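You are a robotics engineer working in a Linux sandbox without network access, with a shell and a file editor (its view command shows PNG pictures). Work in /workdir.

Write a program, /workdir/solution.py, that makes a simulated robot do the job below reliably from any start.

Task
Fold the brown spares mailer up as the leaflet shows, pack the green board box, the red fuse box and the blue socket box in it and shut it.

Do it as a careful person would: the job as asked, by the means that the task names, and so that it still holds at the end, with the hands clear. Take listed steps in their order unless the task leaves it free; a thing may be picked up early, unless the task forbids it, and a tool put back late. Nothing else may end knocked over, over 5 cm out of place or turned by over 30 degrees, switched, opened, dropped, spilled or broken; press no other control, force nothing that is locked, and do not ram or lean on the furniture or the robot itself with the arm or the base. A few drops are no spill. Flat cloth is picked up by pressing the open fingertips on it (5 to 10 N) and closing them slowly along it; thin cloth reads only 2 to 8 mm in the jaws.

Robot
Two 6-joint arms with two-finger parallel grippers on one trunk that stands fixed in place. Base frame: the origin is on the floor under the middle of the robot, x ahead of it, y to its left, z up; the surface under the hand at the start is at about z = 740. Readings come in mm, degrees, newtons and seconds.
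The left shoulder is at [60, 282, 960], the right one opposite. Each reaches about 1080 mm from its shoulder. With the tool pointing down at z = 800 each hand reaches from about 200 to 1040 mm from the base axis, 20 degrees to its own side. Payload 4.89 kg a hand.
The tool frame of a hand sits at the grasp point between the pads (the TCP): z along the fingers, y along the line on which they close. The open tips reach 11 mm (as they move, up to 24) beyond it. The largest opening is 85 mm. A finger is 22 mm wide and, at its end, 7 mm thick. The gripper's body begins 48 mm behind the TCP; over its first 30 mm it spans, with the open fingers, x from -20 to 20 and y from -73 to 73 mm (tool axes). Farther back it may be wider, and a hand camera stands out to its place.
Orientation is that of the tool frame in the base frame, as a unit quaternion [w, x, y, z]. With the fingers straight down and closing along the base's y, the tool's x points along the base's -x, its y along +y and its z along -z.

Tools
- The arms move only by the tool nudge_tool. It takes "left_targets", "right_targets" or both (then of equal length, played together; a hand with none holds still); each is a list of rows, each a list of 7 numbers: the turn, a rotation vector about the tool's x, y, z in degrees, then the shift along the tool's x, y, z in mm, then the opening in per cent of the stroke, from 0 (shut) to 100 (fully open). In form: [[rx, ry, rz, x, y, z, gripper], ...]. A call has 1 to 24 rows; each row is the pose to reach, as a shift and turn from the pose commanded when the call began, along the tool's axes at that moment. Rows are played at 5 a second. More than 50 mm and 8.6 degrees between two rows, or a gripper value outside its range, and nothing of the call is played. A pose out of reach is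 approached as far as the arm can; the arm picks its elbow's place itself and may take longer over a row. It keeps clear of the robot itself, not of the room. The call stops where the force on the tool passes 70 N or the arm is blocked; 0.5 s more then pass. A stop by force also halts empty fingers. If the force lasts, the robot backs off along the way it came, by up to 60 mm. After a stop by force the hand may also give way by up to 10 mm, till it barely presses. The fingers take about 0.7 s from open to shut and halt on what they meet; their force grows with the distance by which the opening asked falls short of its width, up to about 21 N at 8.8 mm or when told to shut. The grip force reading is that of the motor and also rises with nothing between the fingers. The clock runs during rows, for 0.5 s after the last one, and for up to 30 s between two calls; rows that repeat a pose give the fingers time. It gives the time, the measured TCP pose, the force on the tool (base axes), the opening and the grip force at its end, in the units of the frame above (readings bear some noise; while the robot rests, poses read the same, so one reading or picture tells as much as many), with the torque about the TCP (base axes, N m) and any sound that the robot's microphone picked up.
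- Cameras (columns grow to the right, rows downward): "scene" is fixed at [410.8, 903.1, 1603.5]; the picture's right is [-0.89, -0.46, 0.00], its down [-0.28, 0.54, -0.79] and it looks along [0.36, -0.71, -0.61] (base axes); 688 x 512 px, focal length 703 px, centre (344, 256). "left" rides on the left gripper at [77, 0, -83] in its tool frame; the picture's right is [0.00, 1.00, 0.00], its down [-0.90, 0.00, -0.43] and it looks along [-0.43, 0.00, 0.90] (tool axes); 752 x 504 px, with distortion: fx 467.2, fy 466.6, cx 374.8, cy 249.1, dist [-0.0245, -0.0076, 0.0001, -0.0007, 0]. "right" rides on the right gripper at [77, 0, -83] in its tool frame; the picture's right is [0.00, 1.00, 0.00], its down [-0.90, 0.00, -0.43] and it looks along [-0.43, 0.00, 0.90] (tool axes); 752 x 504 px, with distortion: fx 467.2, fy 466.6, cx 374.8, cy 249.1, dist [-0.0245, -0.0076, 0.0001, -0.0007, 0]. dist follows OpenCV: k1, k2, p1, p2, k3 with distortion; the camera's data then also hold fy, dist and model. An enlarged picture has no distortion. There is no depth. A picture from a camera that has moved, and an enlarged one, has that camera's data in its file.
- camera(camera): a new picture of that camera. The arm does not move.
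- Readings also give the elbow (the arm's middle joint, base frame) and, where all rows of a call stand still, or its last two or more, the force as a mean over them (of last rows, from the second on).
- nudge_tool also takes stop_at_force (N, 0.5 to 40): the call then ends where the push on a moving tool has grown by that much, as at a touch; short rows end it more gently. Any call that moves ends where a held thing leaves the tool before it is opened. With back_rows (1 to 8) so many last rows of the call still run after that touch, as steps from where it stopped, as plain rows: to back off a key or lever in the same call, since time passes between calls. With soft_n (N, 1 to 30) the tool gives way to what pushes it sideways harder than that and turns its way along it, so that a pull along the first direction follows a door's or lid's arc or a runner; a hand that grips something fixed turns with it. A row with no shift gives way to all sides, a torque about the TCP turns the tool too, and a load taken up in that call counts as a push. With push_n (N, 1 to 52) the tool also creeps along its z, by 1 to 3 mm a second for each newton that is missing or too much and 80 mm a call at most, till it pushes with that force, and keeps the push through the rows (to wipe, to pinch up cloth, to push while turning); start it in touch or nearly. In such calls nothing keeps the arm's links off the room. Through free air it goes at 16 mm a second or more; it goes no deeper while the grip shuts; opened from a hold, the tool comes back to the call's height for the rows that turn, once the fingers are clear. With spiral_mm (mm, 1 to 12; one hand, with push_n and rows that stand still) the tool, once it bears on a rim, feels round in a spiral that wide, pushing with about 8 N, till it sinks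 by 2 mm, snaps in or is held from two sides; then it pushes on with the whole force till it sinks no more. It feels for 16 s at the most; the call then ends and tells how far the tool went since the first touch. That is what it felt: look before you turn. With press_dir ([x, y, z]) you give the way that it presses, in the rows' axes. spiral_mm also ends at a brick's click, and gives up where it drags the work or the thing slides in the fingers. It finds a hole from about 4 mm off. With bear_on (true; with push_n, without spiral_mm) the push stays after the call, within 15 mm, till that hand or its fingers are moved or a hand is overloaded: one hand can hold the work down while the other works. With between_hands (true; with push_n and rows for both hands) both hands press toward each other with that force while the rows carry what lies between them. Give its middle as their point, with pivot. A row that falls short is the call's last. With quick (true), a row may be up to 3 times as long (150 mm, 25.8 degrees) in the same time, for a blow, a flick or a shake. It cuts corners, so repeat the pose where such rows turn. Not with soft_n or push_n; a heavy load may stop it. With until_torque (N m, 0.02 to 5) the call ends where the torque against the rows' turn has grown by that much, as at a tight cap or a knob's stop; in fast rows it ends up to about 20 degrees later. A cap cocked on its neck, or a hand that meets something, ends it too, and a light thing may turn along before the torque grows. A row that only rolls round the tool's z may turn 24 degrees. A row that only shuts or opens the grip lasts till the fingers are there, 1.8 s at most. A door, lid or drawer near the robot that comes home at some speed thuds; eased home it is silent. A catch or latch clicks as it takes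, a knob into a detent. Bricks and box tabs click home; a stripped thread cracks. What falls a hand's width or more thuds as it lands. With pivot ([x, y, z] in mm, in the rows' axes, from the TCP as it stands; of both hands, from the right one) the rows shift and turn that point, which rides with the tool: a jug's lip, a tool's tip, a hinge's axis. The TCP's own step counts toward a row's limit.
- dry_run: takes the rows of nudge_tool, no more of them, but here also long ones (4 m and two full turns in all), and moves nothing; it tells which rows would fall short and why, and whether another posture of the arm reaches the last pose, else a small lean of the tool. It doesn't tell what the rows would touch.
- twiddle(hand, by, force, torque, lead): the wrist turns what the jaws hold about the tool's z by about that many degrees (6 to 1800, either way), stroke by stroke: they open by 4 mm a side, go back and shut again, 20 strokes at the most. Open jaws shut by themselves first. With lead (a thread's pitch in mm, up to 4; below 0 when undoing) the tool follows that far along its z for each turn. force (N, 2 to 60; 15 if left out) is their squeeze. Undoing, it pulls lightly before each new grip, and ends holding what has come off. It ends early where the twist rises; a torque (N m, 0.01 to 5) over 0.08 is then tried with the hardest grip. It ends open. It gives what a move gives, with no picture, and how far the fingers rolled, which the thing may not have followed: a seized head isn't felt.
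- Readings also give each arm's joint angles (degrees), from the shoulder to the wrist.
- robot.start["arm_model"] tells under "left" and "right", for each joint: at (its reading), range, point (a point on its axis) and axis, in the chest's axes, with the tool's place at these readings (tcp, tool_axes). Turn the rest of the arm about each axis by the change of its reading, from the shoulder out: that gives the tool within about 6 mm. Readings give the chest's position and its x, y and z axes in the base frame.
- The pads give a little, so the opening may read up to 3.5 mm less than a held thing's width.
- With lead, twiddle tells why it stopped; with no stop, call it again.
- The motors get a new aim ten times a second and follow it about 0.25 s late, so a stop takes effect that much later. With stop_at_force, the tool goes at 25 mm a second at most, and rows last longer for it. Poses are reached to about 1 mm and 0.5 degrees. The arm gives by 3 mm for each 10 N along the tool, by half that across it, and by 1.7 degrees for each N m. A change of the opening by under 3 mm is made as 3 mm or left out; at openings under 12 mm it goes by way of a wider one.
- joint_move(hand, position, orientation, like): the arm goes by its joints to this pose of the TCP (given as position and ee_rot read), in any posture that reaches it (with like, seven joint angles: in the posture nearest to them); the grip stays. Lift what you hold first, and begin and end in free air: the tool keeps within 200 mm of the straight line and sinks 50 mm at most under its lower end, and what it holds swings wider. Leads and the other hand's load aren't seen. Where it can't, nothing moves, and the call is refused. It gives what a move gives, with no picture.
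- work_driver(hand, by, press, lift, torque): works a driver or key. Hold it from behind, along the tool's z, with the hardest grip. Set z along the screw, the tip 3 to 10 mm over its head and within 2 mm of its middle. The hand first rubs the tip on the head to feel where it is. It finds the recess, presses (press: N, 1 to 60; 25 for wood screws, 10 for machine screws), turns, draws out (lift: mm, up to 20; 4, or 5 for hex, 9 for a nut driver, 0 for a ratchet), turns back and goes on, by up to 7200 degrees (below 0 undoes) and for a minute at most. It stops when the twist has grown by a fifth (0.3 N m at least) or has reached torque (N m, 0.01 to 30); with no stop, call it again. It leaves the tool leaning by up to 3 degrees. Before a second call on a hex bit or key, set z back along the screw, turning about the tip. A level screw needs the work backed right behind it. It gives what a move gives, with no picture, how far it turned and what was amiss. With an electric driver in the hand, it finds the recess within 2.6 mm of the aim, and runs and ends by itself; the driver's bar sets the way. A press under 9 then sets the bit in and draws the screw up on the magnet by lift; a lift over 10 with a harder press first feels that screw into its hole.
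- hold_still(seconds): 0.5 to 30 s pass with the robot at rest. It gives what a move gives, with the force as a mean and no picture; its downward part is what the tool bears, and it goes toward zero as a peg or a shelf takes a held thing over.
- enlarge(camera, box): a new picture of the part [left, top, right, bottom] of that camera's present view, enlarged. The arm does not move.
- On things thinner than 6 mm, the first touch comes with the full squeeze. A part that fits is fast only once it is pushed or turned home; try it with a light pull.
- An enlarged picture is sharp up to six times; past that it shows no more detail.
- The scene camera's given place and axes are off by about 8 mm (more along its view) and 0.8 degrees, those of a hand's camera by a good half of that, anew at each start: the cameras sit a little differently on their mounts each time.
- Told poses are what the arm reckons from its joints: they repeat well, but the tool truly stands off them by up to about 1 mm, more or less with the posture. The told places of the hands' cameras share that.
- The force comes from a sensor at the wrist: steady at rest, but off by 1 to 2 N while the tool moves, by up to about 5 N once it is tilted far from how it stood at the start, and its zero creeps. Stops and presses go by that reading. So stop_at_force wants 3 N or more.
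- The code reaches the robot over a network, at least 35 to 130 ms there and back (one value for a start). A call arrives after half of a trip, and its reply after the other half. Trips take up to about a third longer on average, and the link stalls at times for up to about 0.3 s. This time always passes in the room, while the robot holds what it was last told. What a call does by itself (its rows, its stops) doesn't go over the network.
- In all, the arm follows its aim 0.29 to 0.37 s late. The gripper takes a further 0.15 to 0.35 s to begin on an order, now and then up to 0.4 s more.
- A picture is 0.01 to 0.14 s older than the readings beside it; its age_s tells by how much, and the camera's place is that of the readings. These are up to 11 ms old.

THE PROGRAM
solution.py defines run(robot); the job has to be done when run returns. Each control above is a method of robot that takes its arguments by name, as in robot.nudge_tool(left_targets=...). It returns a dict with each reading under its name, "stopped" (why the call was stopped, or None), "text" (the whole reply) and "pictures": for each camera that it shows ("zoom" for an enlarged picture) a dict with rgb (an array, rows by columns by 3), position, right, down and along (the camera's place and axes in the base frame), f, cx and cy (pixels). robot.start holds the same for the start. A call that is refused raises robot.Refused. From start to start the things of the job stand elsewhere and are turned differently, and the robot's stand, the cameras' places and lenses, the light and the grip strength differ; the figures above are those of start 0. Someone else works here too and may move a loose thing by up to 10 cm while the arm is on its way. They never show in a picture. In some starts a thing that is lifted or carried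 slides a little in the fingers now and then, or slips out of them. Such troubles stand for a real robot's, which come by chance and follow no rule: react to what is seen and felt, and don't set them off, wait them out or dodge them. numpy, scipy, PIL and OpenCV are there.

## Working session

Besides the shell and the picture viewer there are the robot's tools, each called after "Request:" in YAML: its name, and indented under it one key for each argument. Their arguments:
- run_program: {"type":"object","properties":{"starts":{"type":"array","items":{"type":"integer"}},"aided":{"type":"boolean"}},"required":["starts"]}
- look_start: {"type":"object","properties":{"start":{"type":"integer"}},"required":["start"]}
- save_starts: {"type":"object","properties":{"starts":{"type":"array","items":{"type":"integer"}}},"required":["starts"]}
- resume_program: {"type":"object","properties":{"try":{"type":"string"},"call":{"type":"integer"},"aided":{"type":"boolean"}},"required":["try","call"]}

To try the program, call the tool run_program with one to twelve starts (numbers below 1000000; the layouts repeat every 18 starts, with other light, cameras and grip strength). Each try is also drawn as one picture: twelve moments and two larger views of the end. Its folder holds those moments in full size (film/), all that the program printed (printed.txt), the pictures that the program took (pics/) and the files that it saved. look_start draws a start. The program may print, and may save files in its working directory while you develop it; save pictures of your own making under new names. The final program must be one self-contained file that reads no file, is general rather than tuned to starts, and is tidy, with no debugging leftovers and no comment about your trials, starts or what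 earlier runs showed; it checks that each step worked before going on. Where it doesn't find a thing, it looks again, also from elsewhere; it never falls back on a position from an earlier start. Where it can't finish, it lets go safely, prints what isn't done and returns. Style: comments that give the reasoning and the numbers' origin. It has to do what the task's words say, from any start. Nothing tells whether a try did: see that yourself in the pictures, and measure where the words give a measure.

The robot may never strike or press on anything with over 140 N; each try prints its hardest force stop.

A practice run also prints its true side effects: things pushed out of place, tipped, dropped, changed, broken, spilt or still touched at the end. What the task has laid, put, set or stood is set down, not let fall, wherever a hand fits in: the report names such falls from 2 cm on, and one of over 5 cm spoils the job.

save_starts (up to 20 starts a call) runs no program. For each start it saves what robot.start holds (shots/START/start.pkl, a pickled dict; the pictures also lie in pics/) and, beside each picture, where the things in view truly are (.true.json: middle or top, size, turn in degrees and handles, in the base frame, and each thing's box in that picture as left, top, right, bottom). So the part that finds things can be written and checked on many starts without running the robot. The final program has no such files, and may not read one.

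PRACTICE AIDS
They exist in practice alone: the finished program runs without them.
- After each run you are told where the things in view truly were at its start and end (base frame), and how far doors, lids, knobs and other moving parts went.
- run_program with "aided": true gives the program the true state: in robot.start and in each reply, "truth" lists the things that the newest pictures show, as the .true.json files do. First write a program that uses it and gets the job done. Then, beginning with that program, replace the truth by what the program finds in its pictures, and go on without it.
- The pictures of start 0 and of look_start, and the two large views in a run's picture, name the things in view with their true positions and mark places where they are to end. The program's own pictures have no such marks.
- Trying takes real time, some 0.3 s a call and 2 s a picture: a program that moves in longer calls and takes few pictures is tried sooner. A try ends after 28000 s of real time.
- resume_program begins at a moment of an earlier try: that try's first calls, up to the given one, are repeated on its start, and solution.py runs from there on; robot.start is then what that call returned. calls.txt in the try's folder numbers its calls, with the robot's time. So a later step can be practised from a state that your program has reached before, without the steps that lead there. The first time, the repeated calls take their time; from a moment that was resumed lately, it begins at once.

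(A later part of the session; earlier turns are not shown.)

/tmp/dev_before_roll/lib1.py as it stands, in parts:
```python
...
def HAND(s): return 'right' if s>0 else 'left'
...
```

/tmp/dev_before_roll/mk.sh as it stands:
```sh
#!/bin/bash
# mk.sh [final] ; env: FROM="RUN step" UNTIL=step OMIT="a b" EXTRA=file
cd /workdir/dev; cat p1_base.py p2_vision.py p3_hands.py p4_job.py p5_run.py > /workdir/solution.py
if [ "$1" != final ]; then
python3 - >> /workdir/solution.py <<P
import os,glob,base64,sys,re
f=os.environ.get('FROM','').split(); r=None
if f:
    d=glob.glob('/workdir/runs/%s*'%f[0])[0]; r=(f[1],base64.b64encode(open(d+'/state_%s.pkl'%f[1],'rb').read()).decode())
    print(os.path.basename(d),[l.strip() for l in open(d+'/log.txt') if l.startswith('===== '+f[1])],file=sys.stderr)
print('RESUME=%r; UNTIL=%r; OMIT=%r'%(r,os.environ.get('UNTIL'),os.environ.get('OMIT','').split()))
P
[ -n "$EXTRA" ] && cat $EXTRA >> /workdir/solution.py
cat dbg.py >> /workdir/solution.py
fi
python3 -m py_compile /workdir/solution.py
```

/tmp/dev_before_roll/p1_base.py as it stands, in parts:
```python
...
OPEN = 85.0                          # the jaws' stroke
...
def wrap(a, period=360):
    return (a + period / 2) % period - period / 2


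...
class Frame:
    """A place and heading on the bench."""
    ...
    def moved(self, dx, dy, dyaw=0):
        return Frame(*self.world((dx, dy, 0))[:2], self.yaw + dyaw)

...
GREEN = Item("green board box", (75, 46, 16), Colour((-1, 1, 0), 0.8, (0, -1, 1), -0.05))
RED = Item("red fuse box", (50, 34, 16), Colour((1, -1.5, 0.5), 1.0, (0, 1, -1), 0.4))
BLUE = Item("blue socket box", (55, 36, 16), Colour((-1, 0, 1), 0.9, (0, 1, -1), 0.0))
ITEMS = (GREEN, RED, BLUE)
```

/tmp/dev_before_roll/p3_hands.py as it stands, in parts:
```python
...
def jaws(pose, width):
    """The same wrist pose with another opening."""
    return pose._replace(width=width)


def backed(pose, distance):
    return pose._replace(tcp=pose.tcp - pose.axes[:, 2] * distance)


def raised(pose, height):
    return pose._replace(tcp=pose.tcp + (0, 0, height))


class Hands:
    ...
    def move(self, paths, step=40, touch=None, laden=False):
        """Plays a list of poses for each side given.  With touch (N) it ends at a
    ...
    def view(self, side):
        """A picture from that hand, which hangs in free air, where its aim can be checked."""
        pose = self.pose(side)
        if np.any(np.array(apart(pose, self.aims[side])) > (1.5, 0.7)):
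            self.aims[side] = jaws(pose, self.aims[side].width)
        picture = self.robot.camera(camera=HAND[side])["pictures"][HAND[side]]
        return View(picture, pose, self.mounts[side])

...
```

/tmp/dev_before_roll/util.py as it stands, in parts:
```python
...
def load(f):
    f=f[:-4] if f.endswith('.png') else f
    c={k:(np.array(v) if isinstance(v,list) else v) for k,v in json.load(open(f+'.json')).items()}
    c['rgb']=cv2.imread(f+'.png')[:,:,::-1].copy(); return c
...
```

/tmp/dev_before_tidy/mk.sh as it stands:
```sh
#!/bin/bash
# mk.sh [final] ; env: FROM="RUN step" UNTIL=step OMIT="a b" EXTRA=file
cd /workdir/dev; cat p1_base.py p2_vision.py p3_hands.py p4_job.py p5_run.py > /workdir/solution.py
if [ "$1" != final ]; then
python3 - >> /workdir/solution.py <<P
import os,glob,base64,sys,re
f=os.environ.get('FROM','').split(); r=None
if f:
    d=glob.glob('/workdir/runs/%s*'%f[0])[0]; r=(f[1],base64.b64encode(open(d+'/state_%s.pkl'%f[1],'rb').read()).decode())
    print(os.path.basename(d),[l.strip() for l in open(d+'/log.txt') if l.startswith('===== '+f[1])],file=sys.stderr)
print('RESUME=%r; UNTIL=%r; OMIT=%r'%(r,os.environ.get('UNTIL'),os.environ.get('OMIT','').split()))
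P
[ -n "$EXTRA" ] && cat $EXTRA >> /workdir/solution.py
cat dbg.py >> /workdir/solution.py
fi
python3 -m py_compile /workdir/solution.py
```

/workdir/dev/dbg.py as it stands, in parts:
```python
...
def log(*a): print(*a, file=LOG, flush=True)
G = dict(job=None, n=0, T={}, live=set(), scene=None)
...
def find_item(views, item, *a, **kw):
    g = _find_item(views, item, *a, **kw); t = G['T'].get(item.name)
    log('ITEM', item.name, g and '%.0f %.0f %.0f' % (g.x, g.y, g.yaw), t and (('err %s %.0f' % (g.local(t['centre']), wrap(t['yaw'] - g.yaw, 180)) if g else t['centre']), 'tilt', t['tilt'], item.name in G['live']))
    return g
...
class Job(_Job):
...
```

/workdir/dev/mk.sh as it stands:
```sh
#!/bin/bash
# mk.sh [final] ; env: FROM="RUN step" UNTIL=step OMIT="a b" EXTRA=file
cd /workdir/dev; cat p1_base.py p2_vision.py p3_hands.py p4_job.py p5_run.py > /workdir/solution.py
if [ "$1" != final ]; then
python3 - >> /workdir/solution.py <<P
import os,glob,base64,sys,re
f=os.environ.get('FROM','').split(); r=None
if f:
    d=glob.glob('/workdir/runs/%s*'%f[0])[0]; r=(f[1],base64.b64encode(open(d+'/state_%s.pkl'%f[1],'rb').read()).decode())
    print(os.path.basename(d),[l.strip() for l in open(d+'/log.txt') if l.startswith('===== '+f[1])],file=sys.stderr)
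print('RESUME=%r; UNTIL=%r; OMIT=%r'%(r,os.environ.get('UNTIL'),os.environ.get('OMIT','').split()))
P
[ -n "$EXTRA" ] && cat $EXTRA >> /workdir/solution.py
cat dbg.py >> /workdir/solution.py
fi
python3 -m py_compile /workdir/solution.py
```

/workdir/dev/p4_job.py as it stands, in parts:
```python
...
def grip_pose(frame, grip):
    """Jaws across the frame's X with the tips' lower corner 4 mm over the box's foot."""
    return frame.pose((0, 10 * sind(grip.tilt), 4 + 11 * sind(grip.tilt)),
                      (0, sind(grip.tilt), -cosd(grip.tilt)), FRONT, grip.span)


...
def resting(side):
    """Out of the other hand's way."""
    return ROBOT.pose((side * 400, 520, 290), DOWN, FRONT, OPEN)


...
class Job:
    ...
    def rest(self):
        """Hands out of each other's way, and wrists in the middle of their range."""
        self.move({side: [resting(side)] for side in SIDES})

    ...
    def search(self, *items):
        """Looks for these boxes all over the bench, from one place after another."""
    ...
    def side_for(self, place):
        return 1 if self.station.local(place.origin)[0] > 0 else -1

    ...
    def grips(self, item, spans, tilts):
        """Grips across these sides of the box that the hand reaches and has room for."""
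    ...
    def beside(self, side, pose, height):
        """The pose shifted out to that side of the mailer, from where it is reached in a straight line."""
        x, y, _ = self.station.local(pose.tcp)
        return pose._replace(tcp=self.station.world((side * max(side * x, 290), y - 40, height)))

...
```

```bash
cd /workdir; for s in 211 13 31; do echo == $s; grep -E "pick|carry|park|set_down" runs/058_start$s/log.txt | cut -c1-170; done; python3 - <<'P'
import pickle
d=pickle.load(open('/workdir/runs/058_start211/pics.pkl','rb'))
for t in d[-1][3]:
    if 'box' in t['name'] and 'mailer' not in t['name']: print(t)
P
```

```text
== 211
 17 pick:1097 |r -303 7 123 F0 1 0 w85.2 g0.1 | M 1 1 1 y0.4 t0|
 19 pick:1103 |r -303 6 43 F1 0 0 w71.2 g0.0 | M 1 1 1 y0.4 t0|
 20 pick:1104 |r -304 6 7 F1 0 0 w71.2 g0.0 | M 1 1 1 y0.4 t0|
 21 pick:1105 |r -304 6 4 F0 1 3 w50.8 g29.2 | M 1 1 1 y0.4 t0|
 22 park:1192 |r -471 30 29 F1 0 0 w50.8 g29.6 | M 1 1 1 y0.4 t0| B(-469 30 33 y84 t0) 
 23 set_down:1123 |r -470 29 4 F1 0 1 w50.8 g28.9 | M 1 1 1 y0.4 t0| B(-469 29 8 y84 t0)  STOP stopped in row 11 (right hand): the force on the tool changed by as mu
 24 set_down:1126 |r -471 30 36 F1 0 -1 w62.8 g0.0 | M 1 1 1 y0.4 t0|
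 25 park:1197 |r -623 81 290 F1 1 -1 w84.8 g0.1 | M 1 1 1 y0.4 t0|
== 13
 17 pick:1097 |r -303 6 123 F-1 0 0 w85.3 g0.1 | M -1 2 1 y0.4 t0|
 19 pick:1103 |r -304 6 44 F0 0 0 w71.2 g0.1 | M -1 2 1 y0.4 t0|
 20 pick:1104 |r -304 7 8 F0 0 0 w71.2 g0.1 | M -1 2 1 y0.4 t0|
 21 pick:1105 |r -304 7 4 F0 -1 1 w54.1 g17.2 | M -1 2 1 y0.4 t0|
 22 park:1192 |r -474 21 29 F0 -1 0 w54.1 g16.9 | M -1 2 1 y0.4 t0| B(-473 21 34 y85 t0) 
 23 set_down:1123 |r -474 21 3 F0 0 1 w54.1 g16.3 | M -1 2 1 y0.4 t0| B(-473 20 8 y85 t0)  STOP stopped in row 11 (right hand): the force on the tool changed by as mu
 24 set_down:1126 |r -474 21 36 F0 0 0 w63.2 g0.1 | M -1 2 1 y0.4 t0|
 25 park:1197 |r -624 83 290 F0 0 0 w85.3 g0.1 | M -1 2 1 y0.4 t0|
== 31
 17 pick:1097 |r -301 7 123 F0 0 0 w85.2 g0.1 | M 0 1 1 y0.4 t0|
 19 pick:1103 |r -303 6 43 F0 0 1 w71.2 g0.0 | M 0 1 1 y0.4 t0|
 20 pick:1104 |r -304 6 8 F0 0 0 w71.2 g0.0 | M 0 1 1 y0.4 t0|
 21 pick:1105 |r -304 6 4 F0 0 1 w53.6 g29.0 | M 0 1 1 y0.4 t0|
 22 park:1192 |r -466 17 29 F0 -1 0 w53.6 g28.9 | M 0 1 1 y0.4 t0| B(-465 17 34 y84 t0) 
 23 set_down:1123 |r -466 16 4 F0 0 0 w53.6 g28.4 | M 0 1 1 y0.4 t0| B(-465 16 8 y84 t0)  STOP stopped in row 11 (right hand): the force on the tool changed by as mu
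 24 set_down:1126 |r -466 17 36 F0 -1 0 w62.8 g0.1 | M 0 1 1 y0.4 t0|
 25 park:1197 |r -623 82 289 F0 0 0 w85.2 g0.1 | M 0 1 1 y0.4 t0|
{'name': 'green board box', 'centre': [1046.0, 227.0, 748.0], 'size': [75.0, 46.0, 16.0], 'yaw': -34.0, 'tilt': 0, 'foot_top_z': [740.0, 756.0]}
{'name': 'red fuse box', 'centre': [726.0, -243.0, 748.0], 'size': [50.0, 34.0, 16.0], 'yaw': -25.0, 'tilt': 0, 'foot_top_z': [740.0, 756.0]}
{'name': 'blue socket box', 'centre': [707.0, -130.0, 748.0], 'size': [55.0, 36.0, 16.0], 'yaw': -26.0, 'tilt': 0, 'foot_top_z': [740.0, 756.0]}
```

```bash
cd /workdir; UNTIL=pack dev/mk.sh
```

```text
(no output)
```

Request:
run_program:
  starts: [211]
  aided: true

```text
start 211: the program ran to its end; ended at 673 s after 298 calls; force stops 0; side effects: wj spare board broken; wj spare fuses broken; wj spare socket broken; picture: runs/059_start211/film.png
truly, at the start (base frame, mm): brown spares mailer middle [822.0, 150.0, 741.0], turned 69.0 degrees; green board box middle [1046.0, 227.0, 748.0], turned -34.0 degrees; brown spares mailer inside top [818.0, 151.0, 743.0], turned 69.0 degrees; red fuse box middle [726.0, -243.0, 748.0], turned -25.0 degrees; blue socket box middle [707.0, -130.0, 748.0], turned -26.0 degrees; brown spares mailer tuck flap middle [592.0, 240.0, 741.0], turned to -0.0 degrees (shut 90.0, open 0.0); brown spares mailer lid middle [666.0, 211.0, 741.0], turned to -0.0 degrees (shut 90.0, open 0.0); brown spares mailer right lid wing middle [704.0, 308.0, 741.0], turned to 0.0 degrees (shut 90.0, open 0.0); brown spares mailer left lid wing middle [628.0, 114.0, 741.0], turned to 0.0 degrees (shut 90.0, open 0.0); brown spares mailer back wall middle [743.0, 181.0, 741.0], turned to -0.0 degrees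 (shut 90.0, open 0.0); brown spares mailer right back ear middle [786.0, 286.0, 741.0], turned to 0.0 degrees (shut 90.0, open 0.0); brown spares mailer left back ear middle [703.0, 74.0, 741.0], turned to 0.0 degrees (shut 90.0, open 0.0); brown spares mailer right outer wall middle [867.0, 265.0, 741.0], turned to -0.0 degrees (shut 90.0, open 0.0); brown spares mailer left outer wall middle [777.0, 34.0, 741.0], turned to -0.0 degrees (shut 90.0, open 0.0); brown spares mailer right wall top middle [879.0, 297.0, 741.0], turned to 0.0 degrees (shut 90.0, open 0.0); brown spares mailer left wall top middle [765.0, 3.0, 741.0], turned to 0.0 degrees (shut 90.0, open 0.0)
truly, at the end (base frame, mm): brown spares mailer middle [611.0, 109.0, 741.0], turned -135.0 degrees; green board box middle [639.0, 135.0, 751.0], turned -45.0 degrees; brown spares mailer inside top [614.0, 106.0, 743.0], turned -135.0 degrees; red fuse box middle [568.0, 100.0, 751.0], turned -135.0 degrees; blue socket box middle [601.0, 68.0, 751.0], turned -135.0 degrees; brown spares mailer left wall top middle [674.0, 173.0, 803.0], turned to 81.0 degrees (shut 90.0, open 0.0); brown spares mailer tuck flap middle [651.0, 70.0, 934.0], turned to 1.3 degrees (shut 90.0, open 0.0); brown spares mailer front wall middle [572.0, 147.0, 772.0], turned to 89.2 degrees (shut 90.0, open 0.0); brown spares mailer left lid wing middle [724.0, 144.0, 855.0], turned to 0.1 degrees (shut 90.0, open 0.0); brown spares mailer left outer wall middle [677.0, 176.0, 772.0], turned to 89.6 degrees (shut 90.0, open 0.0); brown spares mailer left inner wall middle [672.0, 171.0, 774.0], turned to 98.2 degrees (shut 90.0, open 0.0); brown spares mailer lid middle [650.0, 70.0, 855.0], turned to 0.2 degrees (shut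 90.0, open 0.0); brown spares mailer right wall top middle [548.0, 45.0, 803.0], turned to 81.4 degrees (shut 90.0, open 0.0); brown spares mailer right front ear middle [526.0, 67.0, 771.0], turned to 89.5 degrees (shut 90.0, open 0.0); brown spares mailer right lid wing middle [577.0, -4.0, 855.0], turned to 0.1 degrees (shut 90.0, open 0.0); brown spares mailer right inner wall middle [550.0, 48.0, 774.0], turned to 97.8 degrees (shut 90.0, open 0.0)
truly, parts that move: brown spares mailer tuck flap turns from 90 (shut) to 0 (open) degrees: -0 at the start, -0 to 2.6 on the way, 1.3 at the end; brown spares mailer lid turns from 90 (shut) to 0 (open) degrees: -0 at the start, -0 to 14.7 on the way, 0.2 at the end; brown spares mailer right lid wing turns from 90 (shut) to 0 (open) degrees: 0 at the start, 0 to 0.1 on the way, 0.1 at the end; brown spares mailer left lid wing turns from 90 (shut) to 0 (open) degrees: 0 at the start, 0 to 0.1 on the way, 0.1 at the end; brown spares mailer back wall turns from 90 (shut) to 0 (open) degrees: -0 at the start, -0.4 to 89.1 on the way, 89.1 at the end; brown spares mailer right back ear turns from 90 (shut) to 0 (open) degrees: 0 at the start, -1.2 to 139 on the way, 89.5 at the end; brown spares mailer left back ear turns from 90 (shut) to 0 (open) degrees: 0 at the start, -5.3 to 144.8 on the way, 89.5 at the end; brown spares mailer right outer wall turns from 90 (shut) to 0 (open) degrees: -0 at the start, -0.1 to 90.1 on the way, 89.6 at the end
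The mailer is folded, packed and shut.
```

```bash
cd /workdir; grep -E "pick|stow|park|set_down|=====|rake|let_go" runs/059_start211/log.txt | cut -c1-175
```

```text
===== survey after call 0
===== clear_bench after call 9
 17 pick:1097 |r -302 7 123 F0 0 -1 w85.2 g0.1 | M 1 0 1 y0.3 t0|
 19 pick:1103 |r -304 6 42 F1 0 0 w71.2 g0.0 | M 1 0 1 y0.3 t0|
 20 pick:1104 |r -304 6 7 F1 0 0 w71.2 g0.0 | M 1 0 1 y0.3 t0|
 21 pick:1105 |r -304 6 3 F1 1 2 w50.8 g29.5 | M 1 0 1 y0.3 t0|
 22 park:1192 |r -471 28 30 F1 0 -1 w50.8 g29.5 | M 1 0 1 y0.3 t0| B(-469 27 34 y85 t0) 
 23 set_down:1123 |r -471 27 3 F1 0 0 w50.8 g29.4 | M 1 0 1 y0.3 t0| B(-469 27 8 y85 t0)  STOP stopped in row 11 (right hand): the force on the tool changed by as mu
 24 set_down:1126 |r -471 28 36 F1 0 -1 w62.8 g0.1 | M 1 0 1 y0.3 t0|
 25 park:1197 |r -621 83 290 F1 1 -1 w84.8 g0.0 | M 1 0 1 y0.3 t0|
===== place_blank after call 25
 97 pick:1097 |l -382 227 114 F0 1 -1 w85.2 g0.1 | M -1 0 1 y0.4 t0|
 99 pick:1103 |l -389 266 42 F0 1 0 w62.4 g0.1 | M -1 0 1 y0.4 t0|
100 pick:1104 |l -393 283 12 F0 2 0 w62.4 g0.0 | M -1 0 1 y0.4 t0|
101 pick:1105 |l -393 286 10 F-2 2 2 w41.6 g23.3 | M -1 0 1 y0.4 t0| G(-393 281 7 y-79 t0)  heard: crack
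102 park:1192 |l -345 113 35 F-1 1 -1 w41.6 g23.4 | M -1 0 1 y0.4 t0| G(-345 109 32 y-79 t0) 
103 set_down:1123 |l -346 114 9 F0 1 0 w41.6 g23.1 | M -1 0 1 y0.4 t0| G(-345 110 7 y-79 t0)  STOP stopped in row 11 (left hand): the force on the tool changed by as muc
104 set_down:1126 |l -342 98 37 F1 1 -1 w54.4 g0.2 | M -1 0 1 y0.4 t0|
105 park:1197 |l -146 -216 290 F0 0 0 w85.2 g0.1 | M -1 0 1 y0.4 t0|
===== raise_walls after call 108
===== turn_ears_in after call 138
===== lock_sides after call 168
===== pack after call 223
226 pick:1097 |l -340 40 124 F-2 1 0 w85.2 g0.0 | M -1 -2 1 y-0.1 t0|
228 pick:1103 |l -341 50 44 F-1 0 0 w62.4 g0.1 | M -1 -2 1 y-0.1 t0|
229 pick:1104 |l -342 53 8 F-1 0 0 w62.4 g0.1 | M -1 -2 1 y-0.1 t0|
230 pick:1105 |l -342 54 5 F-1 0 0 w41.6 g23.1 | M -1 -2 1 y-0.1 t0|
231 stow:1238 |l -342 54 31 F0 1 -1 w41.6 g23.1 | M -1 -2 1 y-0.1 t0| G(-342 52 34 y-79 t0) 
232 stow:1239 |l -190 -29 30 F0 0 0 w41.6 g23.6 | M -1 -2 1 y-0.1 t0| G(-190 -30 34 y89 t0) 
233 stow:1240 |l -37 1 53 F0 0 1 w41.6 g23.2 | M -1 -2 1 y-0.1 t0| G(-37 0 56 y89 t14) 
234 set_down:1123 |l -37 1 13 F-1 1 0 w41.6 g23.4 | M -1 -2 1 y-0.1 t0| G(-37 0 16 y89 t14)  STOP stopped in row 16 (left hand): the force on the tool changed by as muc
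235 set_down:1126 |l -29 -3 43 F-1 1 0 w54.4 g0.1 | M -1 -2 1 y-0.1 t0| G(-38 0 11 y89 t0) 
236 stow:1244 |l -142 -272 290 F0 0 0 w85.2 g0.1 | M -1 -2 1 y-0.1 t0|
246 pick:1097 |r 166 329 124 F-1 0 1 w85.2 g0.0 | M -1 -1 1 y0.0 t0|
248 pick:1103 |r 167 330 42 F-1 0 0 w66.4 g0.1 | M -1 -1 1 y0.0 t0|
249 pick:1104 |r 167 331 8 F-1 0 0 w66.4 g0.1 | M -1 -1 1 y0.0 t0|
250 pick:1105 |r 167 330 4 F-2 0 2 w45.6 g28.8 | M -1 -1 1 y0.0 t0| heard: crack
251 stow:1238 |r 168 330 29 F-1 0 -1 w45.6 g29.5 | M -1 -1 1 y0.0 t0| R(167 328 33 y-69 t0) 
252 stow:1239 |r 190 -31 29 F0 0 0 w45.6 g29.2 | M -1 -1 1 y0.0 t0| R(190 -30 33 y0 t0) 
253 stow:1240 |r 35 -26 53 F-1 0 0 w45.6 g29.8 | M -1 -1 1 y0.0 t0| R(34 -24 56 y0 t14) 
254 set_down:1123 |r 35 -25 13 F-1 -1 1 w45.6 g29.3 | M -1 -1 1 y0.0 t0| R(34 -24 16 y0 t14)  STOP stopped in row 16 (right hand): the force on the tool changed by as mu
255 set_down:1126 |r 27 -25 44 F-1 0 0 w57.6 g0.1 | M -1 -1 1 y0.0 t0| R(35 -24 11 y0 t0) 
256 stow:1244 |r 424 296 289 F-1 -1 0 w85.2 g0.0 | M -1 -1 1 y0.0 t0|
266 pick:1097 |r 287 294 121 F0 0 -1 w85.2 g0.2 | M -1 -1 1 y0.0 t0|
268 pick:1103 |r 270 287 44 F-1 0 0 w71.2 g0.0 | M -1 -1 1 y0.0 t0|
269 pick:1104 |r 261 285 10 F0 0 0 w71.2 g0.1 | M -1 -1 1 y0.0 t0|
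270 pick:1105 |r 260 285 5 F0 1 1 w50.0 g23.5 | M -1 -1 1 y0.0 t0| B(261 285 8 y-71 t0)  heard: crack
271 pick:1108 |r 287 294 121 F0 0 -2 w85.2 g0.0 | M -1 -1 1 y0.0 t0|
272 pick:1110 |r 424 295 289 F-1 0 0 w85.2 g0.0 | M -1 -1 1 y0.0 t0|
281 pick:1097 |r 286 296 121 F0 0 -1 w85.2 g0.1 | M -1 -1 1 y0.0 t0|
283 pick:1103 |r 269 290 43 F0 1 -1 w71.2 g0.1 | M -1 -1 1 y0.0 t0|
284 pick:1104 |r 261 288 10 F1 0 0 w71.2 g0.1 | M -1 -1 1 y0.0 t0|
285 pick:1105 |r 260 288 5 F-1 1 2 w50.4 g22.7 | M -1 -1 1 y0.0 t0| B(260 287 8 y-72 t0) 
286 stow:1238 |r 260 288 31 F0 0 -1 w50.4 g23.0 | M -1 -1 1 y0.0 t0| B(260 287 34 y-72 t0) 
287 stow:1239 |r 190 -28 32 F-1 0 0 w50.4 g23.1 | M -1 -1 1 y0.0 t0| B(190 -28 34 y0 t1) 
288 stow:1240 |r 35 22 55 F-1 -1 0 w50.4 g23.0 | M -1 -1 1 y0.0 t0| B(33 20 58 y0 t15) 
289 set_down:1123 |r 34 22 15 F-1 0 1 w50.4 g23.3 | M -1 -1 1 y0.0 t0| B(33 20 17 y0 t14)  STOP stopped in row 16 (right hand): the force on the tool changed by as mu
290 set_down:1126 |r 27 15 46 F-2 -1 0 w63.2 g0.0 | M -1 -1 1 y0.0 t0| B(35 20 11 y0 t0) 
291 stow:1244 |r 424 296 289 F-1 0 0 w85.2 g0.1 | M -1 -1 1 y0.0 t0|
```

```bash
cd /workdir; grep -l crack runs/*/log.txt; python3 - <<'P'
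import glob,re,os
for f in sorted(glob.glob('/workdir/runs/*/log.txt')):
    L=open(f).read().split('\n'); out=[]
    for i,l in enumerate(L[:-1]):
        if ' pick:' in l and (' stow:' in L[i+1] or ' park:' in L[i+1]):
            m=re.search(r'\|([lr]) [^|]* w([\d.]+)',l); k=re.search(r' ([GRB])\(',L[i+1])
            if m and k and float(m.group(2))<80: out.append('%s%s%s'%(m.group(1),k.group(1),m.group(2)))
    if out: print(os.path.basename(os.path.dirname(f)),' '.join(out))
P
```

```text
runs/059_start211/log.txt
033_start0 lG45 rR49 rB54
034_start1 lG45 rR49 rB54
034_start17 rR33 rB35 lG44 rR48 rB53
034_start7 rR33
035_start13 rB54 lG45
035_start7 rR32 rR32 rB35 lG73 lG44 rR48 rB54
039_start22 lG45 rR49 rB54
039_start23 rB35 lG45 rR49 rB54
039_start31 rB54 lG45
041_start20 lG44 rR48 rB52
042_start24 rR49
042_start26 rR46 rB34 lG42 rR47 rB53
042_start28 rB53 lG42 rR48 rB52
042_start29 rR32 lG70 lG42 rR48 rB54
042_start30 rB54 rR34 lG45 rR49 rB54
043_start32 rR33 lG44 rR48 rB52
043_start33 lG45 rR49 rB54
043_start34 rR49 lG45 rR49 rB54
043_start42 rR49 lG45 rR49 rB54
043_start45 lG73 lG45 rR49 rB54
043_start49 rB54
046_start36 lG45 rR49 rB54
046_start37 lG45 rR49 rB54
046_start38 lG45 rR48 rB52
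046_start39 lG45 lG45 rR49 rB54
046_start43 rR32 rB35 lG73 lG44 rR48 rB54
046_start67 rB52 lG44 lG44 rR48 rB52
050_start1027 lG44 rR47 rB54
050_start1036 rB54 lG45 rR49 rB54
054_start100 rB54 lG45 rR49 rB54
054_start101 rR33 lG72 lG44 rR49 rB54
054_start102 rB54 rR33 lG44 rR49 rB54
054_start103 rB54 lG45 lG45 rR49 rB54
054_start104 rR34 lG45 rR49 rB54
054_start105 rR49 lG45 rR49 rB54
054_start106 rR49 lG45 rR49 rB54
054_start107 rR33 rB35 lG45 rR49 rB54
054_start112 lG45 rR49 rB54
055_start113 rB35 lG45 rR49 rB54
056_start113 lG45 rR49 rB54
058_start13 rB54.1
058_start211 rB50.8
058_start31 rB53.6
059_start211 rB50.8 lG41.6 lG41.6 rR45.6 rB50.4
```

```bash
cd /workdir; cat > /tmp/x_grip.py <<'P'
def _test(self):
    self.search(*ITEMS)
    for want in (1, -1):
        for item in ITEMS:
            if self.side_for(self.places[item]) != want: continue
            grip = next(self.grips(item, item.size[:2], (0, 20, 30, 40)), None)
            if grip: break
        else: continue
        side, place = grip.side, self.places[item]
        hover = jaws(backed(grip_pose(place.moved(0, 0, grip.turn), grip), 110), OPEN)
        self.rest()
        self.move({side: [self.beside(side, hover, 170), hover]})
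        seen = find_item([self.hands.view(side)], item)
        frame = Frame(seen.x, seen.y, place.yaw + wrap(seen.yaw - place.yaw, 180) + grip.turn)
        pose = grip_pose(frame, grip)
        around = jaws(pose, min(grip.span + 16, OPEN))
        self.move({side: [backed(around, 35), around]}, step=15)
        name = HAND[side]
        for short in (-1, 0, 0.5, 1, 1.5, 2, 2.5, 3, 4, 6):
            self.move({side: [jaws(pose, grip.span - short)] * 5})
            r = self.hands.reply; o = 'TEST %s %s span %d short %.1f: under %.1f g %.1f %s' % (name, item.name[:3], grip.span, short, grip.span - r[name + '_grip_width'], r[name + '_finger_force'], 'CRACK' if 'crack' in r['text'] else '')
            try:
                self.move({side: [jaws(raised(pose, 6), grip.span - short)]}, laden=True)
                r = self.hands.reply
                o += ' | lifted under %.1f g %.1f z %s' % (grip.span - r[name + '_grip_width'], r[name + '_finger_force'], G['T'][item.name]['centre'][2])
                self.move({side: [jaws(pose, grip.span - short)]}, laden=True)
            except Blocked as e: o += ' BLOCKED ' + str(e)[:60]
            log(o)
            self.move({side: [around] * 3})
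        self.move({side: [hover, self.beside(side, hover, 170), resting(side)]})
Job.clear_bench = _test
P
EXTRA=/tmp/x_grip.py UNTIL=clear_bench dev/mk.sh
```

```text
(no output)
```

Request:
run_program:
  starts: [211,29,13]
  aided: true

```text
start 211: the program ran to its end; ended at 154 s after 110 calls; force stops 0; side effects: none; picture: runs/060_start211/film.png
truly, at the start (base frame, mm): brown spares mailer middle [822.0, 150.0, 741.0], turned 69.0 degrees; green board box middle [1046.0, 227.0, 748.0], turned -34.0 degrees; brown spares mailer inside top [818.0, 151.0, 743.0], turned 69.0 degrees; red fuse box middle [726.0, -243.0, 748.0], turned -25.0 degrees; blue socket box middle [707.0, -130.0, 748.0], turned -26.0 degrees; brown spares mailer tuck flap middle [592.0, 240.0, 741.0], turned to -0.0 degrees (shut 90.0, open 0.0); brown spares mailer lid middle [666.0, 211.0, 741.0], turned to -0.0 degrees (shut 90.0, open 0.0); brown spares mailer right lid wing middle [704.0, 308.0, 741.0], turned to 0.0 degrees (shut 90.0, open 0.0); brown spares mailer left lid wing middle [628.0, 114.0, 741.0], turned to 0.0 degrees (shut 90.0, open 0.0); brown spares mailer back wall middle [743.0, 181.0, 741.0], turned to -0.0 degrees (shut 90.0, open 0.0); brown spares mailer right back ear middle [786.0, 286.0, 741.0], turned to 0.0 degrees (shut 90.0, open 0.0); brown spares mailer left back ear middle [703.0, 74.0, 741.0], turned to 0.0 degrees (shut 90.0, open 0.0); brown spares mailer right outer wall middle [867.0, 265.0, 741.0], turned to -0.0 degrees (shut 90.0, open 0.0); brown spares mailer left outer wall middle [777.0, 34.0, 741.0], turned to -0.0 degrees (shut 90.0, open 0.0); brown spares mailer right wall top middle [879.0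, 297.0, 741.0], turned to 0.0 degrees (shut 90.0, open 0.0); brown spares mailer left wall top middle [765.0, 3.0, 741.0], turned to 0.0 degrees (shut 90.0, open 0.0)
truly, at the end (base frame, mm): brown spares mailer middle [822.0, 150.0, 741.0], turned 69.0 degrees; green board box middle [1047.0, 228.0, 748.0], turned -34.0 degrees; brown spares mailer inside top [818.0, 151.0, 743.0], turned 69.0 degrees; red fuse box middle [726.0, -244.0, 748.0], turned -25.0 degrees; blue socket box middle [707.0, -130.0, 748.0], turned -26.0 degrees; brown spares mailer tuck flap middle [592.0, 240.0, 741.0], turned to -0.0 degrees (shut 90.0, open 0.0); brown spares mailer right lid wing middle [704.0, 308.0, 741.0], turned to 0.0 degrees (shut 90.0, open 0.0); brown spares mailer lid middle [666.0, 211.0, 741.0], turned to -0.0 degrees (shut 90.0, open 0.0); brown spares mailer right back ear middle [786.0, 286.0, 741.0], turned to 0.0 degrees (shut 90.0, open 0.0); brown spares mailer left lid wing middle [628.0, 114.0, 741.0], turned to 0.0 degrees (shut 90.0, open 0.0); brown spares mailer back wall middle [743.0, 181.0, 741.0], turned to -0.0 degrees (shut 90.0, open 0.0)
truly, parts that move: brown spares mailer tuck flap turns from 90 (shut) to 0 (open) degrees: -0 at the start, -0 to -0 on the way, -0 at the end; brown spares mailer lid turns from 90 (shut) to 0 (open) degrees: -0 at the start, -0 to -0 on the way, -0 at the end; brown spares mailer right lid wing turns from 90 (shut) to 0 (open) degrees: 0 at the start, 0 to 0 on the way, 0 at the end; brown spares mailer left lid wing turns from 90 (shut) to 0 (open) degrees: 0 at the start, 0 to 0 on the way, 0 at the end; brown spares mailer back wall turns from 90 (shut) to 0 (open) degrees: -0 at the start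, -0 to -0 on the way, -0 at the end; brown spares mailer right back ear turns from 90 (shut) to 0 (open) degrees: 0 at the start, 0 to 0 on the way, 0 at the end; brown spares mailer left back ear turns from 90 (shut) to 0 (open) degrees: 0 at the start, 0 to 0 on the way, 0 at the end; brown spares mailer right outer wall turns from 90 (shut) to 0 (open) degrees: -0 at the start, -0 to -0 on the way, -0 at the end
The mailer is folded, packed and shut.

start 29: the program ran to its end; ended at 157 s after 106 calls; force stops 0; side effects: none; picture: runs/060_start29/film.png
truly, at the start (base frame, mm): brown spares mailer middle [777.0, -24.0, 741.0], turned 3.0 degrees; green board box middle [1028.0, 338.0, 748.0], turned 79.0 degrees; brown spares mailer inside top [777.0, -20.0, 743.0], turned 3.0 degrees; red fuse box middle [875.0, -185.0, 748.0], turned -164.0 degrees; blue socket box middle [941.0, -357.0, 748.0], turned -41.0 degrees; brown spares mailer left front ear middle [668.0, -113.0, 741.0], turned to -0.0 degrees (shut 90.0, open 0.0); brown spares mailer left lid wing middle [664.0, 139.0, 741.0], turned to 0.0 degrees (shut 90.0, open 0.0); brown spares mailer tuck flap middle [765.0, 223.0, 741.0], turned to -0.0 degrees (shut 90.0, open 0.0); brown spares mailer left back ear middle [659.0, 53.0, 741.0], turned to 0.0 degrees (shut 90.0, open 0.0); brown spares mailer left inner wall middle [586.0, -34.0, 741.0], turned to -0.0 degrees (shut 90.0, open 0.0); brown spares mailer left wall top middle [620.0, -32.0, 741.0], turned to -0.0 degrees (shut 90.0, open 0.0); brown spares mailer lid middle [769.0, 144.0, 741.0], turned to -0.0 degrees (shut 90.0, open 0.0); brown spares mailer front wall middle [782.0, -108.0, 741.0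], turned to 0.0 degrees (shut 90.0, open 0.0); brown spares mailer left outer wall middle [653.0, -30.0, 741.0], turned to -0.0 degrees (shut 90.0, open 0.0); brown spares mailer back wall middle [773.0, 61.0, 741.0], turned to -0.0 degrees (shut 90.0, open 0.0); brown spares mailer right lid wing middle [873.0, 149.0, 741.0], turned to 0.0 degrees (shut 90.0, open 0.0)
truly, at the end (base frame, mm): brown spares mailer middle [777.0, -24.0, 741.0], turned 3.0 degrees; green board box middle [1028.0, 339.0, 748.0], turned 78.0 degrees; brown spares mailer inside top [777.0, -20.0, 743.0], turned 3.0 degrees; red fuse box middle [874.0, -184.0, 748.0], turned -163.0 degrees; blue socket box middle [941.0, -357.0, 748.0], turned -41.0 degrees; brown spares mailer left lid wing middle [664.0, 139.0, 741.0], turned to 0.0 degrees (shut 90.0, open 0.0); brown spares mailer tuck flap middle [765.0, 223.0, 741.0], turned to -0.0 degrees (shut 90.0, open 0.0); brown spares mailer left front ear middle [668.0, -113.0, 741.0], turned to -0.0 degrees (shut 90.0, open 0.0)
truly, parts that move: brown spares mailer left front ear turns from 90 (shut) to 0 (open) degrees: -0 at the start, -0 to -0 on the way, -0 at the end; brown spares mailer left lid wing turns from 90 (shut) to 0 (open) degrees: 0 at the start, 0 to 0 on the way, 0 at the end; brown spares mailer tuck flap turns from 90 (shut) to 0 (open) degrees: -0 at the start, -0 to -0 on the way, -0 at the end; brown spares mailer left back ear turns from 90 (shut) to 0 (open) degrees: 0 at the start, 0 to 0 on the way, 0 at the end; brown spares mailer left inner wall turns from 90 (shut) to 0 (open) degrees: -0 at the start, -0 to -0 on the way, -0 at the end; brown spares mailer left wall top turns from 90 (shut) to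 0 (open) degrees: -0 at the start, -0 to -0 on the way, -0 at the end; brown spares mailer lid turns from 90 (shut) to 0 (open) degrees: -0 at the start, -0 to -0 on the way, -0 at the end; brown spares mailer front wall turns from 90 (shut) to 0 (open) degrees: 0 at the start, 0 to 0 on the way, 0 at the end
The mailer is folded, packed and shut.

start 13: the program ran to its end; ended at 153 s after 108 calls; force stops 0; side effects: none; picture: runs/060_start13/film.png
truly, at the start (base frame, mm): brown spares mailer middle [822.0, 150.0, 741.0], turned 69.0 degrees; green board box middle [1046.0, 227.0, 748.0], turned -34.0 degrees; brown spares mailer inside top [818.0, 151.0, 743.0], turned 69.0 degrees; red fuse box middle [726.0, -243.0, 748.0], turned -25.0 degrees; blue socket box middle [707.0, -130.0, 748.0], turned -26.0 degrees; brown spares mailer tuck flap middle [592.0, 240.0, 741.0], turned to -0.0 degrees (shut 90.0, open 0.0); brown spares mailer right lid wing middle [704.0, 308.0, 741.0], turned to 0.0 degrees (shut 90.0, open 0.0); brown spares mailer lid middle [666.0, 211.0, 741.0], turned to -0.0 degrees (shut 90.0, open 0.0); brown spares mailer right back ear middle [786.0, 286.0, 741.0], turned to 0.0 degrees (shut 90.0, open 0.0); brown spares mailer back wall middle [743.0, 181.0, 741.0], turned to -0.0 degrees (shut 90.0, open 0.0); brown spares mailer left lid wing middle [628.0, 114.0, 741.0], turned to 0.0 degrees (shut 90.0, open 0.0); brown spares mailer right outer wall middle [867.0, 265.0, 741.0], turned to -0.0 degrees (shut 90.0, open 0.0); brown spares mailer right wall top middle [879.0, 297.0, 741.0], turned to 0.0 degrees (shut 90.0, open 0.0); brown spares mailer left back ear middle [703.0, 74.0, 741.0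], turned to 0.0 degrees (shut 90.0, open 0.0); brown spares mailer right inner wall middle [892.0, 328.0, 741.0], turned to 0.0 degrees (shut 90.0, open 0.0); brown spares mailer left inner wall middle [753.0, -28.0, 741.0], turned to 0.0 degrees (shut 90.0, open 0.0)
truly, at the end (base frame, mm): brown spares mailer middle [822.0, 150.0, 741.0], turned 69.0 degrees; green board box middle [1047.0, 228.0, 748.0], turned -34.0 degrees; brown spares mailer inside top [818.0, 151.0, 743.0], turned 69.0 degrees; red fuse box middle [726.0, -244.0, 748.0], turned -25.0 degrees; blue socket box middle [707.0, -130.0, 748.0], turned -26.0 degrees; brown spares mailer tuck flap middle [592.0, 240.0, 741.0], turned to -0.0 degrees (shut 90.0, open 0.0); brown spares mailer right lid wing middle [704.0, 308.0, 741.0], turned to 0.0 degrees (shut 90.0, open 0.0); brown spares mailer lid middle [666.0, 211.0, 741.0], turned to -0.0 degrees (shut 90.0, open 0.0); brown spares mailer right back ear middle [786.0, 286.0, 741.0], turned to 0.0 degrees (shut 90.0, open 0.0); brown spares mailer left lid wing middle [628.0, 114.0, 741.0], turned to 0.0 degrees (shut 90.0, open 0.0); brown spares mailer back wall middle [743.0, 181.0, 741.0], turned to -0.0 degrees (shut 90.0, open 0.0)
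truly, parts that move: brown spares mailer tuck flap turns from 90 (shut) to 0 (open) degrees: -0 at the start, -0 to -0 on the way, -0 at the end; brown spares mailer right lid wing turns from 90 (shut) to 0 (open) degrees: 0 at the start, 0 to 0 on the way, 0 at the end; brown spares mailer lid turns from 90 (shut) to 0 (open) degrees: -0 at the start, -0 to -0 on the way, -0 at the end; brown spares mailer right back ear turns from 90 (shut) to 0 (open) degrees: 0 at the start, 0 to 0 on the way, 0 at the end; brown spares mailer back wall turns from 90 (shut) to 0 (open) degrees: -0 at the start, -0 to -0 on the way, -0 at the end; brown spares mailer left lid wing turns from 90 (shut) to 0 (open) degrees: 0 at the start, 0 to 0 on the way, 0 at the end; brown spares mailer right outer wall turns from 90 (shut) to 0 (open) degrees: -0 at the start, -0 to -0 on the way, -0 at the end; brown spares mailer right wall top turns from 90 (shut) to 0 (open) degrees: 0 at the start, 0 to 0 on the way, 0 at the end
The mailer is folded, packed and shut.
```

```bash
cd /workdir; for d in runs/060*; do echo $d; grep TEST $d/log.txt; done
```

```text
runs/060_start13
TEST right red span 34 short -1.0: under -1.1 g 0.0  | lifted under -1.1 g 0.2 z 748.0
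TEST right red span 34 short 0.0: under -0.3 g 0.1  | lifted under -0.3 g 0.0 z 748.0
TEST right red span 34 short 0.5: under -0.1 g 0.9  | lifted under -0.1 g 1.1 z 754.0
TEST right red span 34 short 1.0: under -0.1 g 2.1  | lifted under -0.1 g 2.0 z 754.0
TEST right red span 34 short 1.5: under -0.1 g 3.0  | lifted under -0.1 g 2.8 z 754.0
TEST right red span 34 short 2.0: under 0.5 g 3.4  | lifted under 0.5 g 3.2 z 754.0
TEST right red span 34 short 2.5: under -0.1 g 4.1  | lifted under -0.1 g 4.3 z 754.0
TEST right red span 34 short 3.0: under 0.5 g 6.1  | lifted under 0.5 g 5.4 z 754.0
TEST right red span 34 short 4.0: under 0.5 g 7.7  | lifted under 0.5 g 7.8 z 753.0
TEST right red span 34 short 6.0: under 0.5 g 11.7  | lifted under 0.5 g 12.2 z 753.0
TEST left gre span 46 short -1.0: under -1.3 g 0.3  | lifted under -1.3 g 0.0 z 748.0
TEST left gre span 46 short 0.0: under -0.3 g 0.0  | lifted under -0.3 g 0.2 z 748.0
TEST left gre span 46 short 0.5: under 0.0 g 1.1  | lifted under 0.0 g 1.1 z 753.0
TEST left gre span 46 short 1.0: under 0.0 g 2.1  | lifted under 0.0 g 1.5 z 753.0
TEST left gre span 46 short 1.5: under 0.0 g 1.9  | lifted under 0.0 g 1.8 z 753.0
TEST left gre span 46 short 2.0: under 0.5 g 3.2  | lifted under 0.5 g 3.9 z 753.0
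TEST left gre span 46 short 2.5: under 0.5 g 3.7  | lifted under 0.5 g 4.2 z 753.0
TEST left gre span 46 short 3.0: under 0.5 g 5.9  | lifted under 0.5 g 5.7 z 753.0
TEST left gre span 46 short 4.0: under 0.5 g 7.4  | lifted under 0.5 g 8.0 z 752.0
TEST left gre span 46 short 6.0: under 0.8 g 11.7  | lifted under 0.8 g 12.3 z 754.0
runs/060_start211
TEST right red span 34 short -1.0: under -1.2 g 0.1  | lifted under -1.2 g 0.0 z 748.0
TEST right red span 34 short 0.0: under 0.0 g 0.1  | lifted under -0.4 g 0.0 z 748.0
TEST right red span 34 short 0.5: under 0.0 g 1.4  | lifted under 0.0 g 1.6 z 754.0
TEST right red span 34 short 1.0: under 0.4 g 2.9  | lifted under 0.4 g 2.9 z 754.0
TEST right red span 34 short 1.5: under 1.2 g 0.1  | lifted under 1.2 g 0.0 z 748.0
TEST right red span 34 short 2.0: under 1.6 g 1.1  | lifted under 1.6 g 1.4 z 754.0
TEST right red span 34 short 2.5: under 2.0 g 3.2  | lifted under 2.0 g 2.6 z 754.0
TEST right red span 34 short 3.0: under 2.0 g 3.6  | lifted under 2.0 g 3.3 z 754.0
TEST right red span 34 short 4.0: under 2.0 g 6.6  | lifted under 2.0 g 6.4 z 754.0
TEST right red span 34 short 6.0: under 2.4 g 17.7  | lifted under 2.4 g 17.4 z 754.0
TEST left gre span 46 short -1.0: under -1.2 g 0.1  | lifted under -1.2 g 0.0 z 748.0
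TEST left gre span 46 short 0.0: under -0.4 g 0.0  | lifted under -0.4 g 0.0 z 748.0
TEST left gre span 46 short 0.5: under 0.0 g 1.7  | lifted under 0.0 g 1.6 z 753.0
TEST left gre span 46 short 1.0: under 0.4 g 2.9  | lifted under 0.4 g 3.1 z 753.0
TEST left gre span 46 short 1.5: under 0.4 g 3.0  | lifted under 0.4 g 3.2 z 753.0
TEST left gre span 46 short 2.0: under 1.6 g 0.0  | lifted under 1.6 g 0.1 z 748.0
TEST left gre span 46 short 2.5: under 2.0 g 2.1  | lifted under 2.0 g 1.5 z 753.0
TEST left gre span 46 short 3.0: under 2.0 g 2.8  | lifted under 2.0 g 3.3 z 754.0
TEST left gre span 46 short 4.0: under 2.0 g 6.5  | lifted under 2.0 g 6.0 z 753.0
TEST left gre span 46 short 6.0: under 2.4 g 15.6  | lifted under 2.4 g 15.4 z 753.0
runs/060_start29
TEST right red span 34 short -1.0: under -1.3 g 0.1  | lifted under -1.3 g 0.0 z 748.0
TEST right red span 34 short 0.0: under -0.3 g 0.0  | lifted under -0.3 g 0.1 z 748.0
TEST right red span 34 short 0.5: under 0.1 g 2.3  | lifted under 0.1 g 2.0 z 754.0
TEST right red span 34 short 1.0: under 0.4 g 4.2  | lifted under 0.4 g 3.0 z 754.0
TEST right red span 34 short 1.5: under 0.4 g 4.7  | lifted under 0.4 g 4.4 z 754.0
TEST right red span 34 short 2.0: under 0.4 g 9.4  | lifted under 0.4 g 8.5 z 754.0
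TEST right red span 34 short 2.5: under 0.4 g 10.7  | lifted under 0.4 g 11.1 z 753.0
TEST right red span 34 short 3.0: under 0.4 g 11.9  | lifted under 0.4 g 11.7 z 753.0
TEST right red span 34 short 4.0: under 0.4 g 16.6  | lifted under 0.4 g 16.6 z 753.0
TEST right red span 34 short 6.0: under 0.8 g 25.4  | lifted under 0.8 g 24.7 z 754.0
TEST left gre span 75 short -1.0: under -1.3 g 0.1  | lifted under -1.3 g 0.0 z 748.0
TEST left gre span 75 short 0.0: under -0.2 g 0.2  | lifted under -0.2 g 0.0 z 748.0
TEST left gre span 75 short 0.5: under 0.1 g 1.2  | lifted under 0.1 g 1.7 z 753.0
TEST left gre span 75 short 1.0: under 0.1 g 1.1  | lifted under 0.1 g 1.2 z 753.0
TEST left gre span 75 short 1.5: under 0.5 g 4.2  | lifted under 0.5 g 3.8 z 753.0
TEST left gre span 75 short 2.0: under 0.5 g 4.8  | lifted under 0.5 g 4.4 z 754.0
TEST left gre span 75 short 2.5: under 1.2 g 8.5  | lifted under 1.2 g 8.7 z 753.0
TEST left gre span 75 short 3.0: under 1.2 g 10.4  | lifted under 1.2 g 11.3 z 754.0
TEST left gre span 75 short 4.0: under 1.2 g 14.9  | lifted under 1.2 g 14.4 z 753.0
TEST left gre span 75 short 6.0: under 1.5 g 24.3  | lifted under 1.5 g 23.9 z 754.0
```

```bash
cd /workdir; cat > /tmp/x_grip.py <<'P'
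PLANS = {RED: [[[0.7], [4], [7], [10]], [[0.7], [4]]],
         BLUE: [[[4]], [[4]], [[4]], [[0.7], [4]]],
         GREEN: [[[-11, -8, -5, -2, 1, 4]], [[-11, -8, -5, -2, 1, 4]], [[0.7], [4]], [[-9, -6, -3, 0, 3.1]], [[0.7], [4]]]}
def _test(self):
    self.search(*ITEMS)
    for item in ITEMS:
        grip = next(self.grips(item, item.size[:2], (0, 20, 30, 40)), None)
        if not grip: continue
        side, place = grip.side, self.places[item]
        hover = jaws(backed(grip_pose(place.moved(0, 0, grip.turn), grip), 110), OPEN)
        self.rest()
        self.move({side: [self.beside(side, hover, 170), hover]})
        seen = find_item([self.hands.view(side)], item)
        if not seen or np.linalg.norm(seen.origin - place.origin) > 20: continue
        frame = Frame(seen.x, seen.y, place.yaw + wrap(seen.yaw - place.yaw, 180) + grip.turn)
        pose = grip_pose(frame, grip)
        around = jaws(pose, min(grip.span + 16, OPEN))
        self.move({side: [backed(around, 35), around]}, step=15)
        name = HAND[side]
        for plan in PLANS[item]:
            o = 'TEST %s %s span %d:' % (name, item.name[:3], grip.span)
            for call in plan:
                self.move({side: [jaws(pose, min(OPEN, grip.span - short)) for short in call + call[-1:] * 4]})
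                r = self.hands.reply; o += ' %s -> under %.1f g %.1f %s|' % (call, grip.span - r[name + '_grip_width'], r[name + '_finger_force'], 'CRACK' if 'crack' in r['text'] else '')
            log(o)
            self.move({side: [around] * 3})
        self.move({side: [hover, self.beside(side, hover, 170), resting(side)]})
Job.clear_bench = _test
P
EXTRA=/tmp/x_grip.py UNTIL=clear_bench dev/mk.sh
```

```text
(no output)
```

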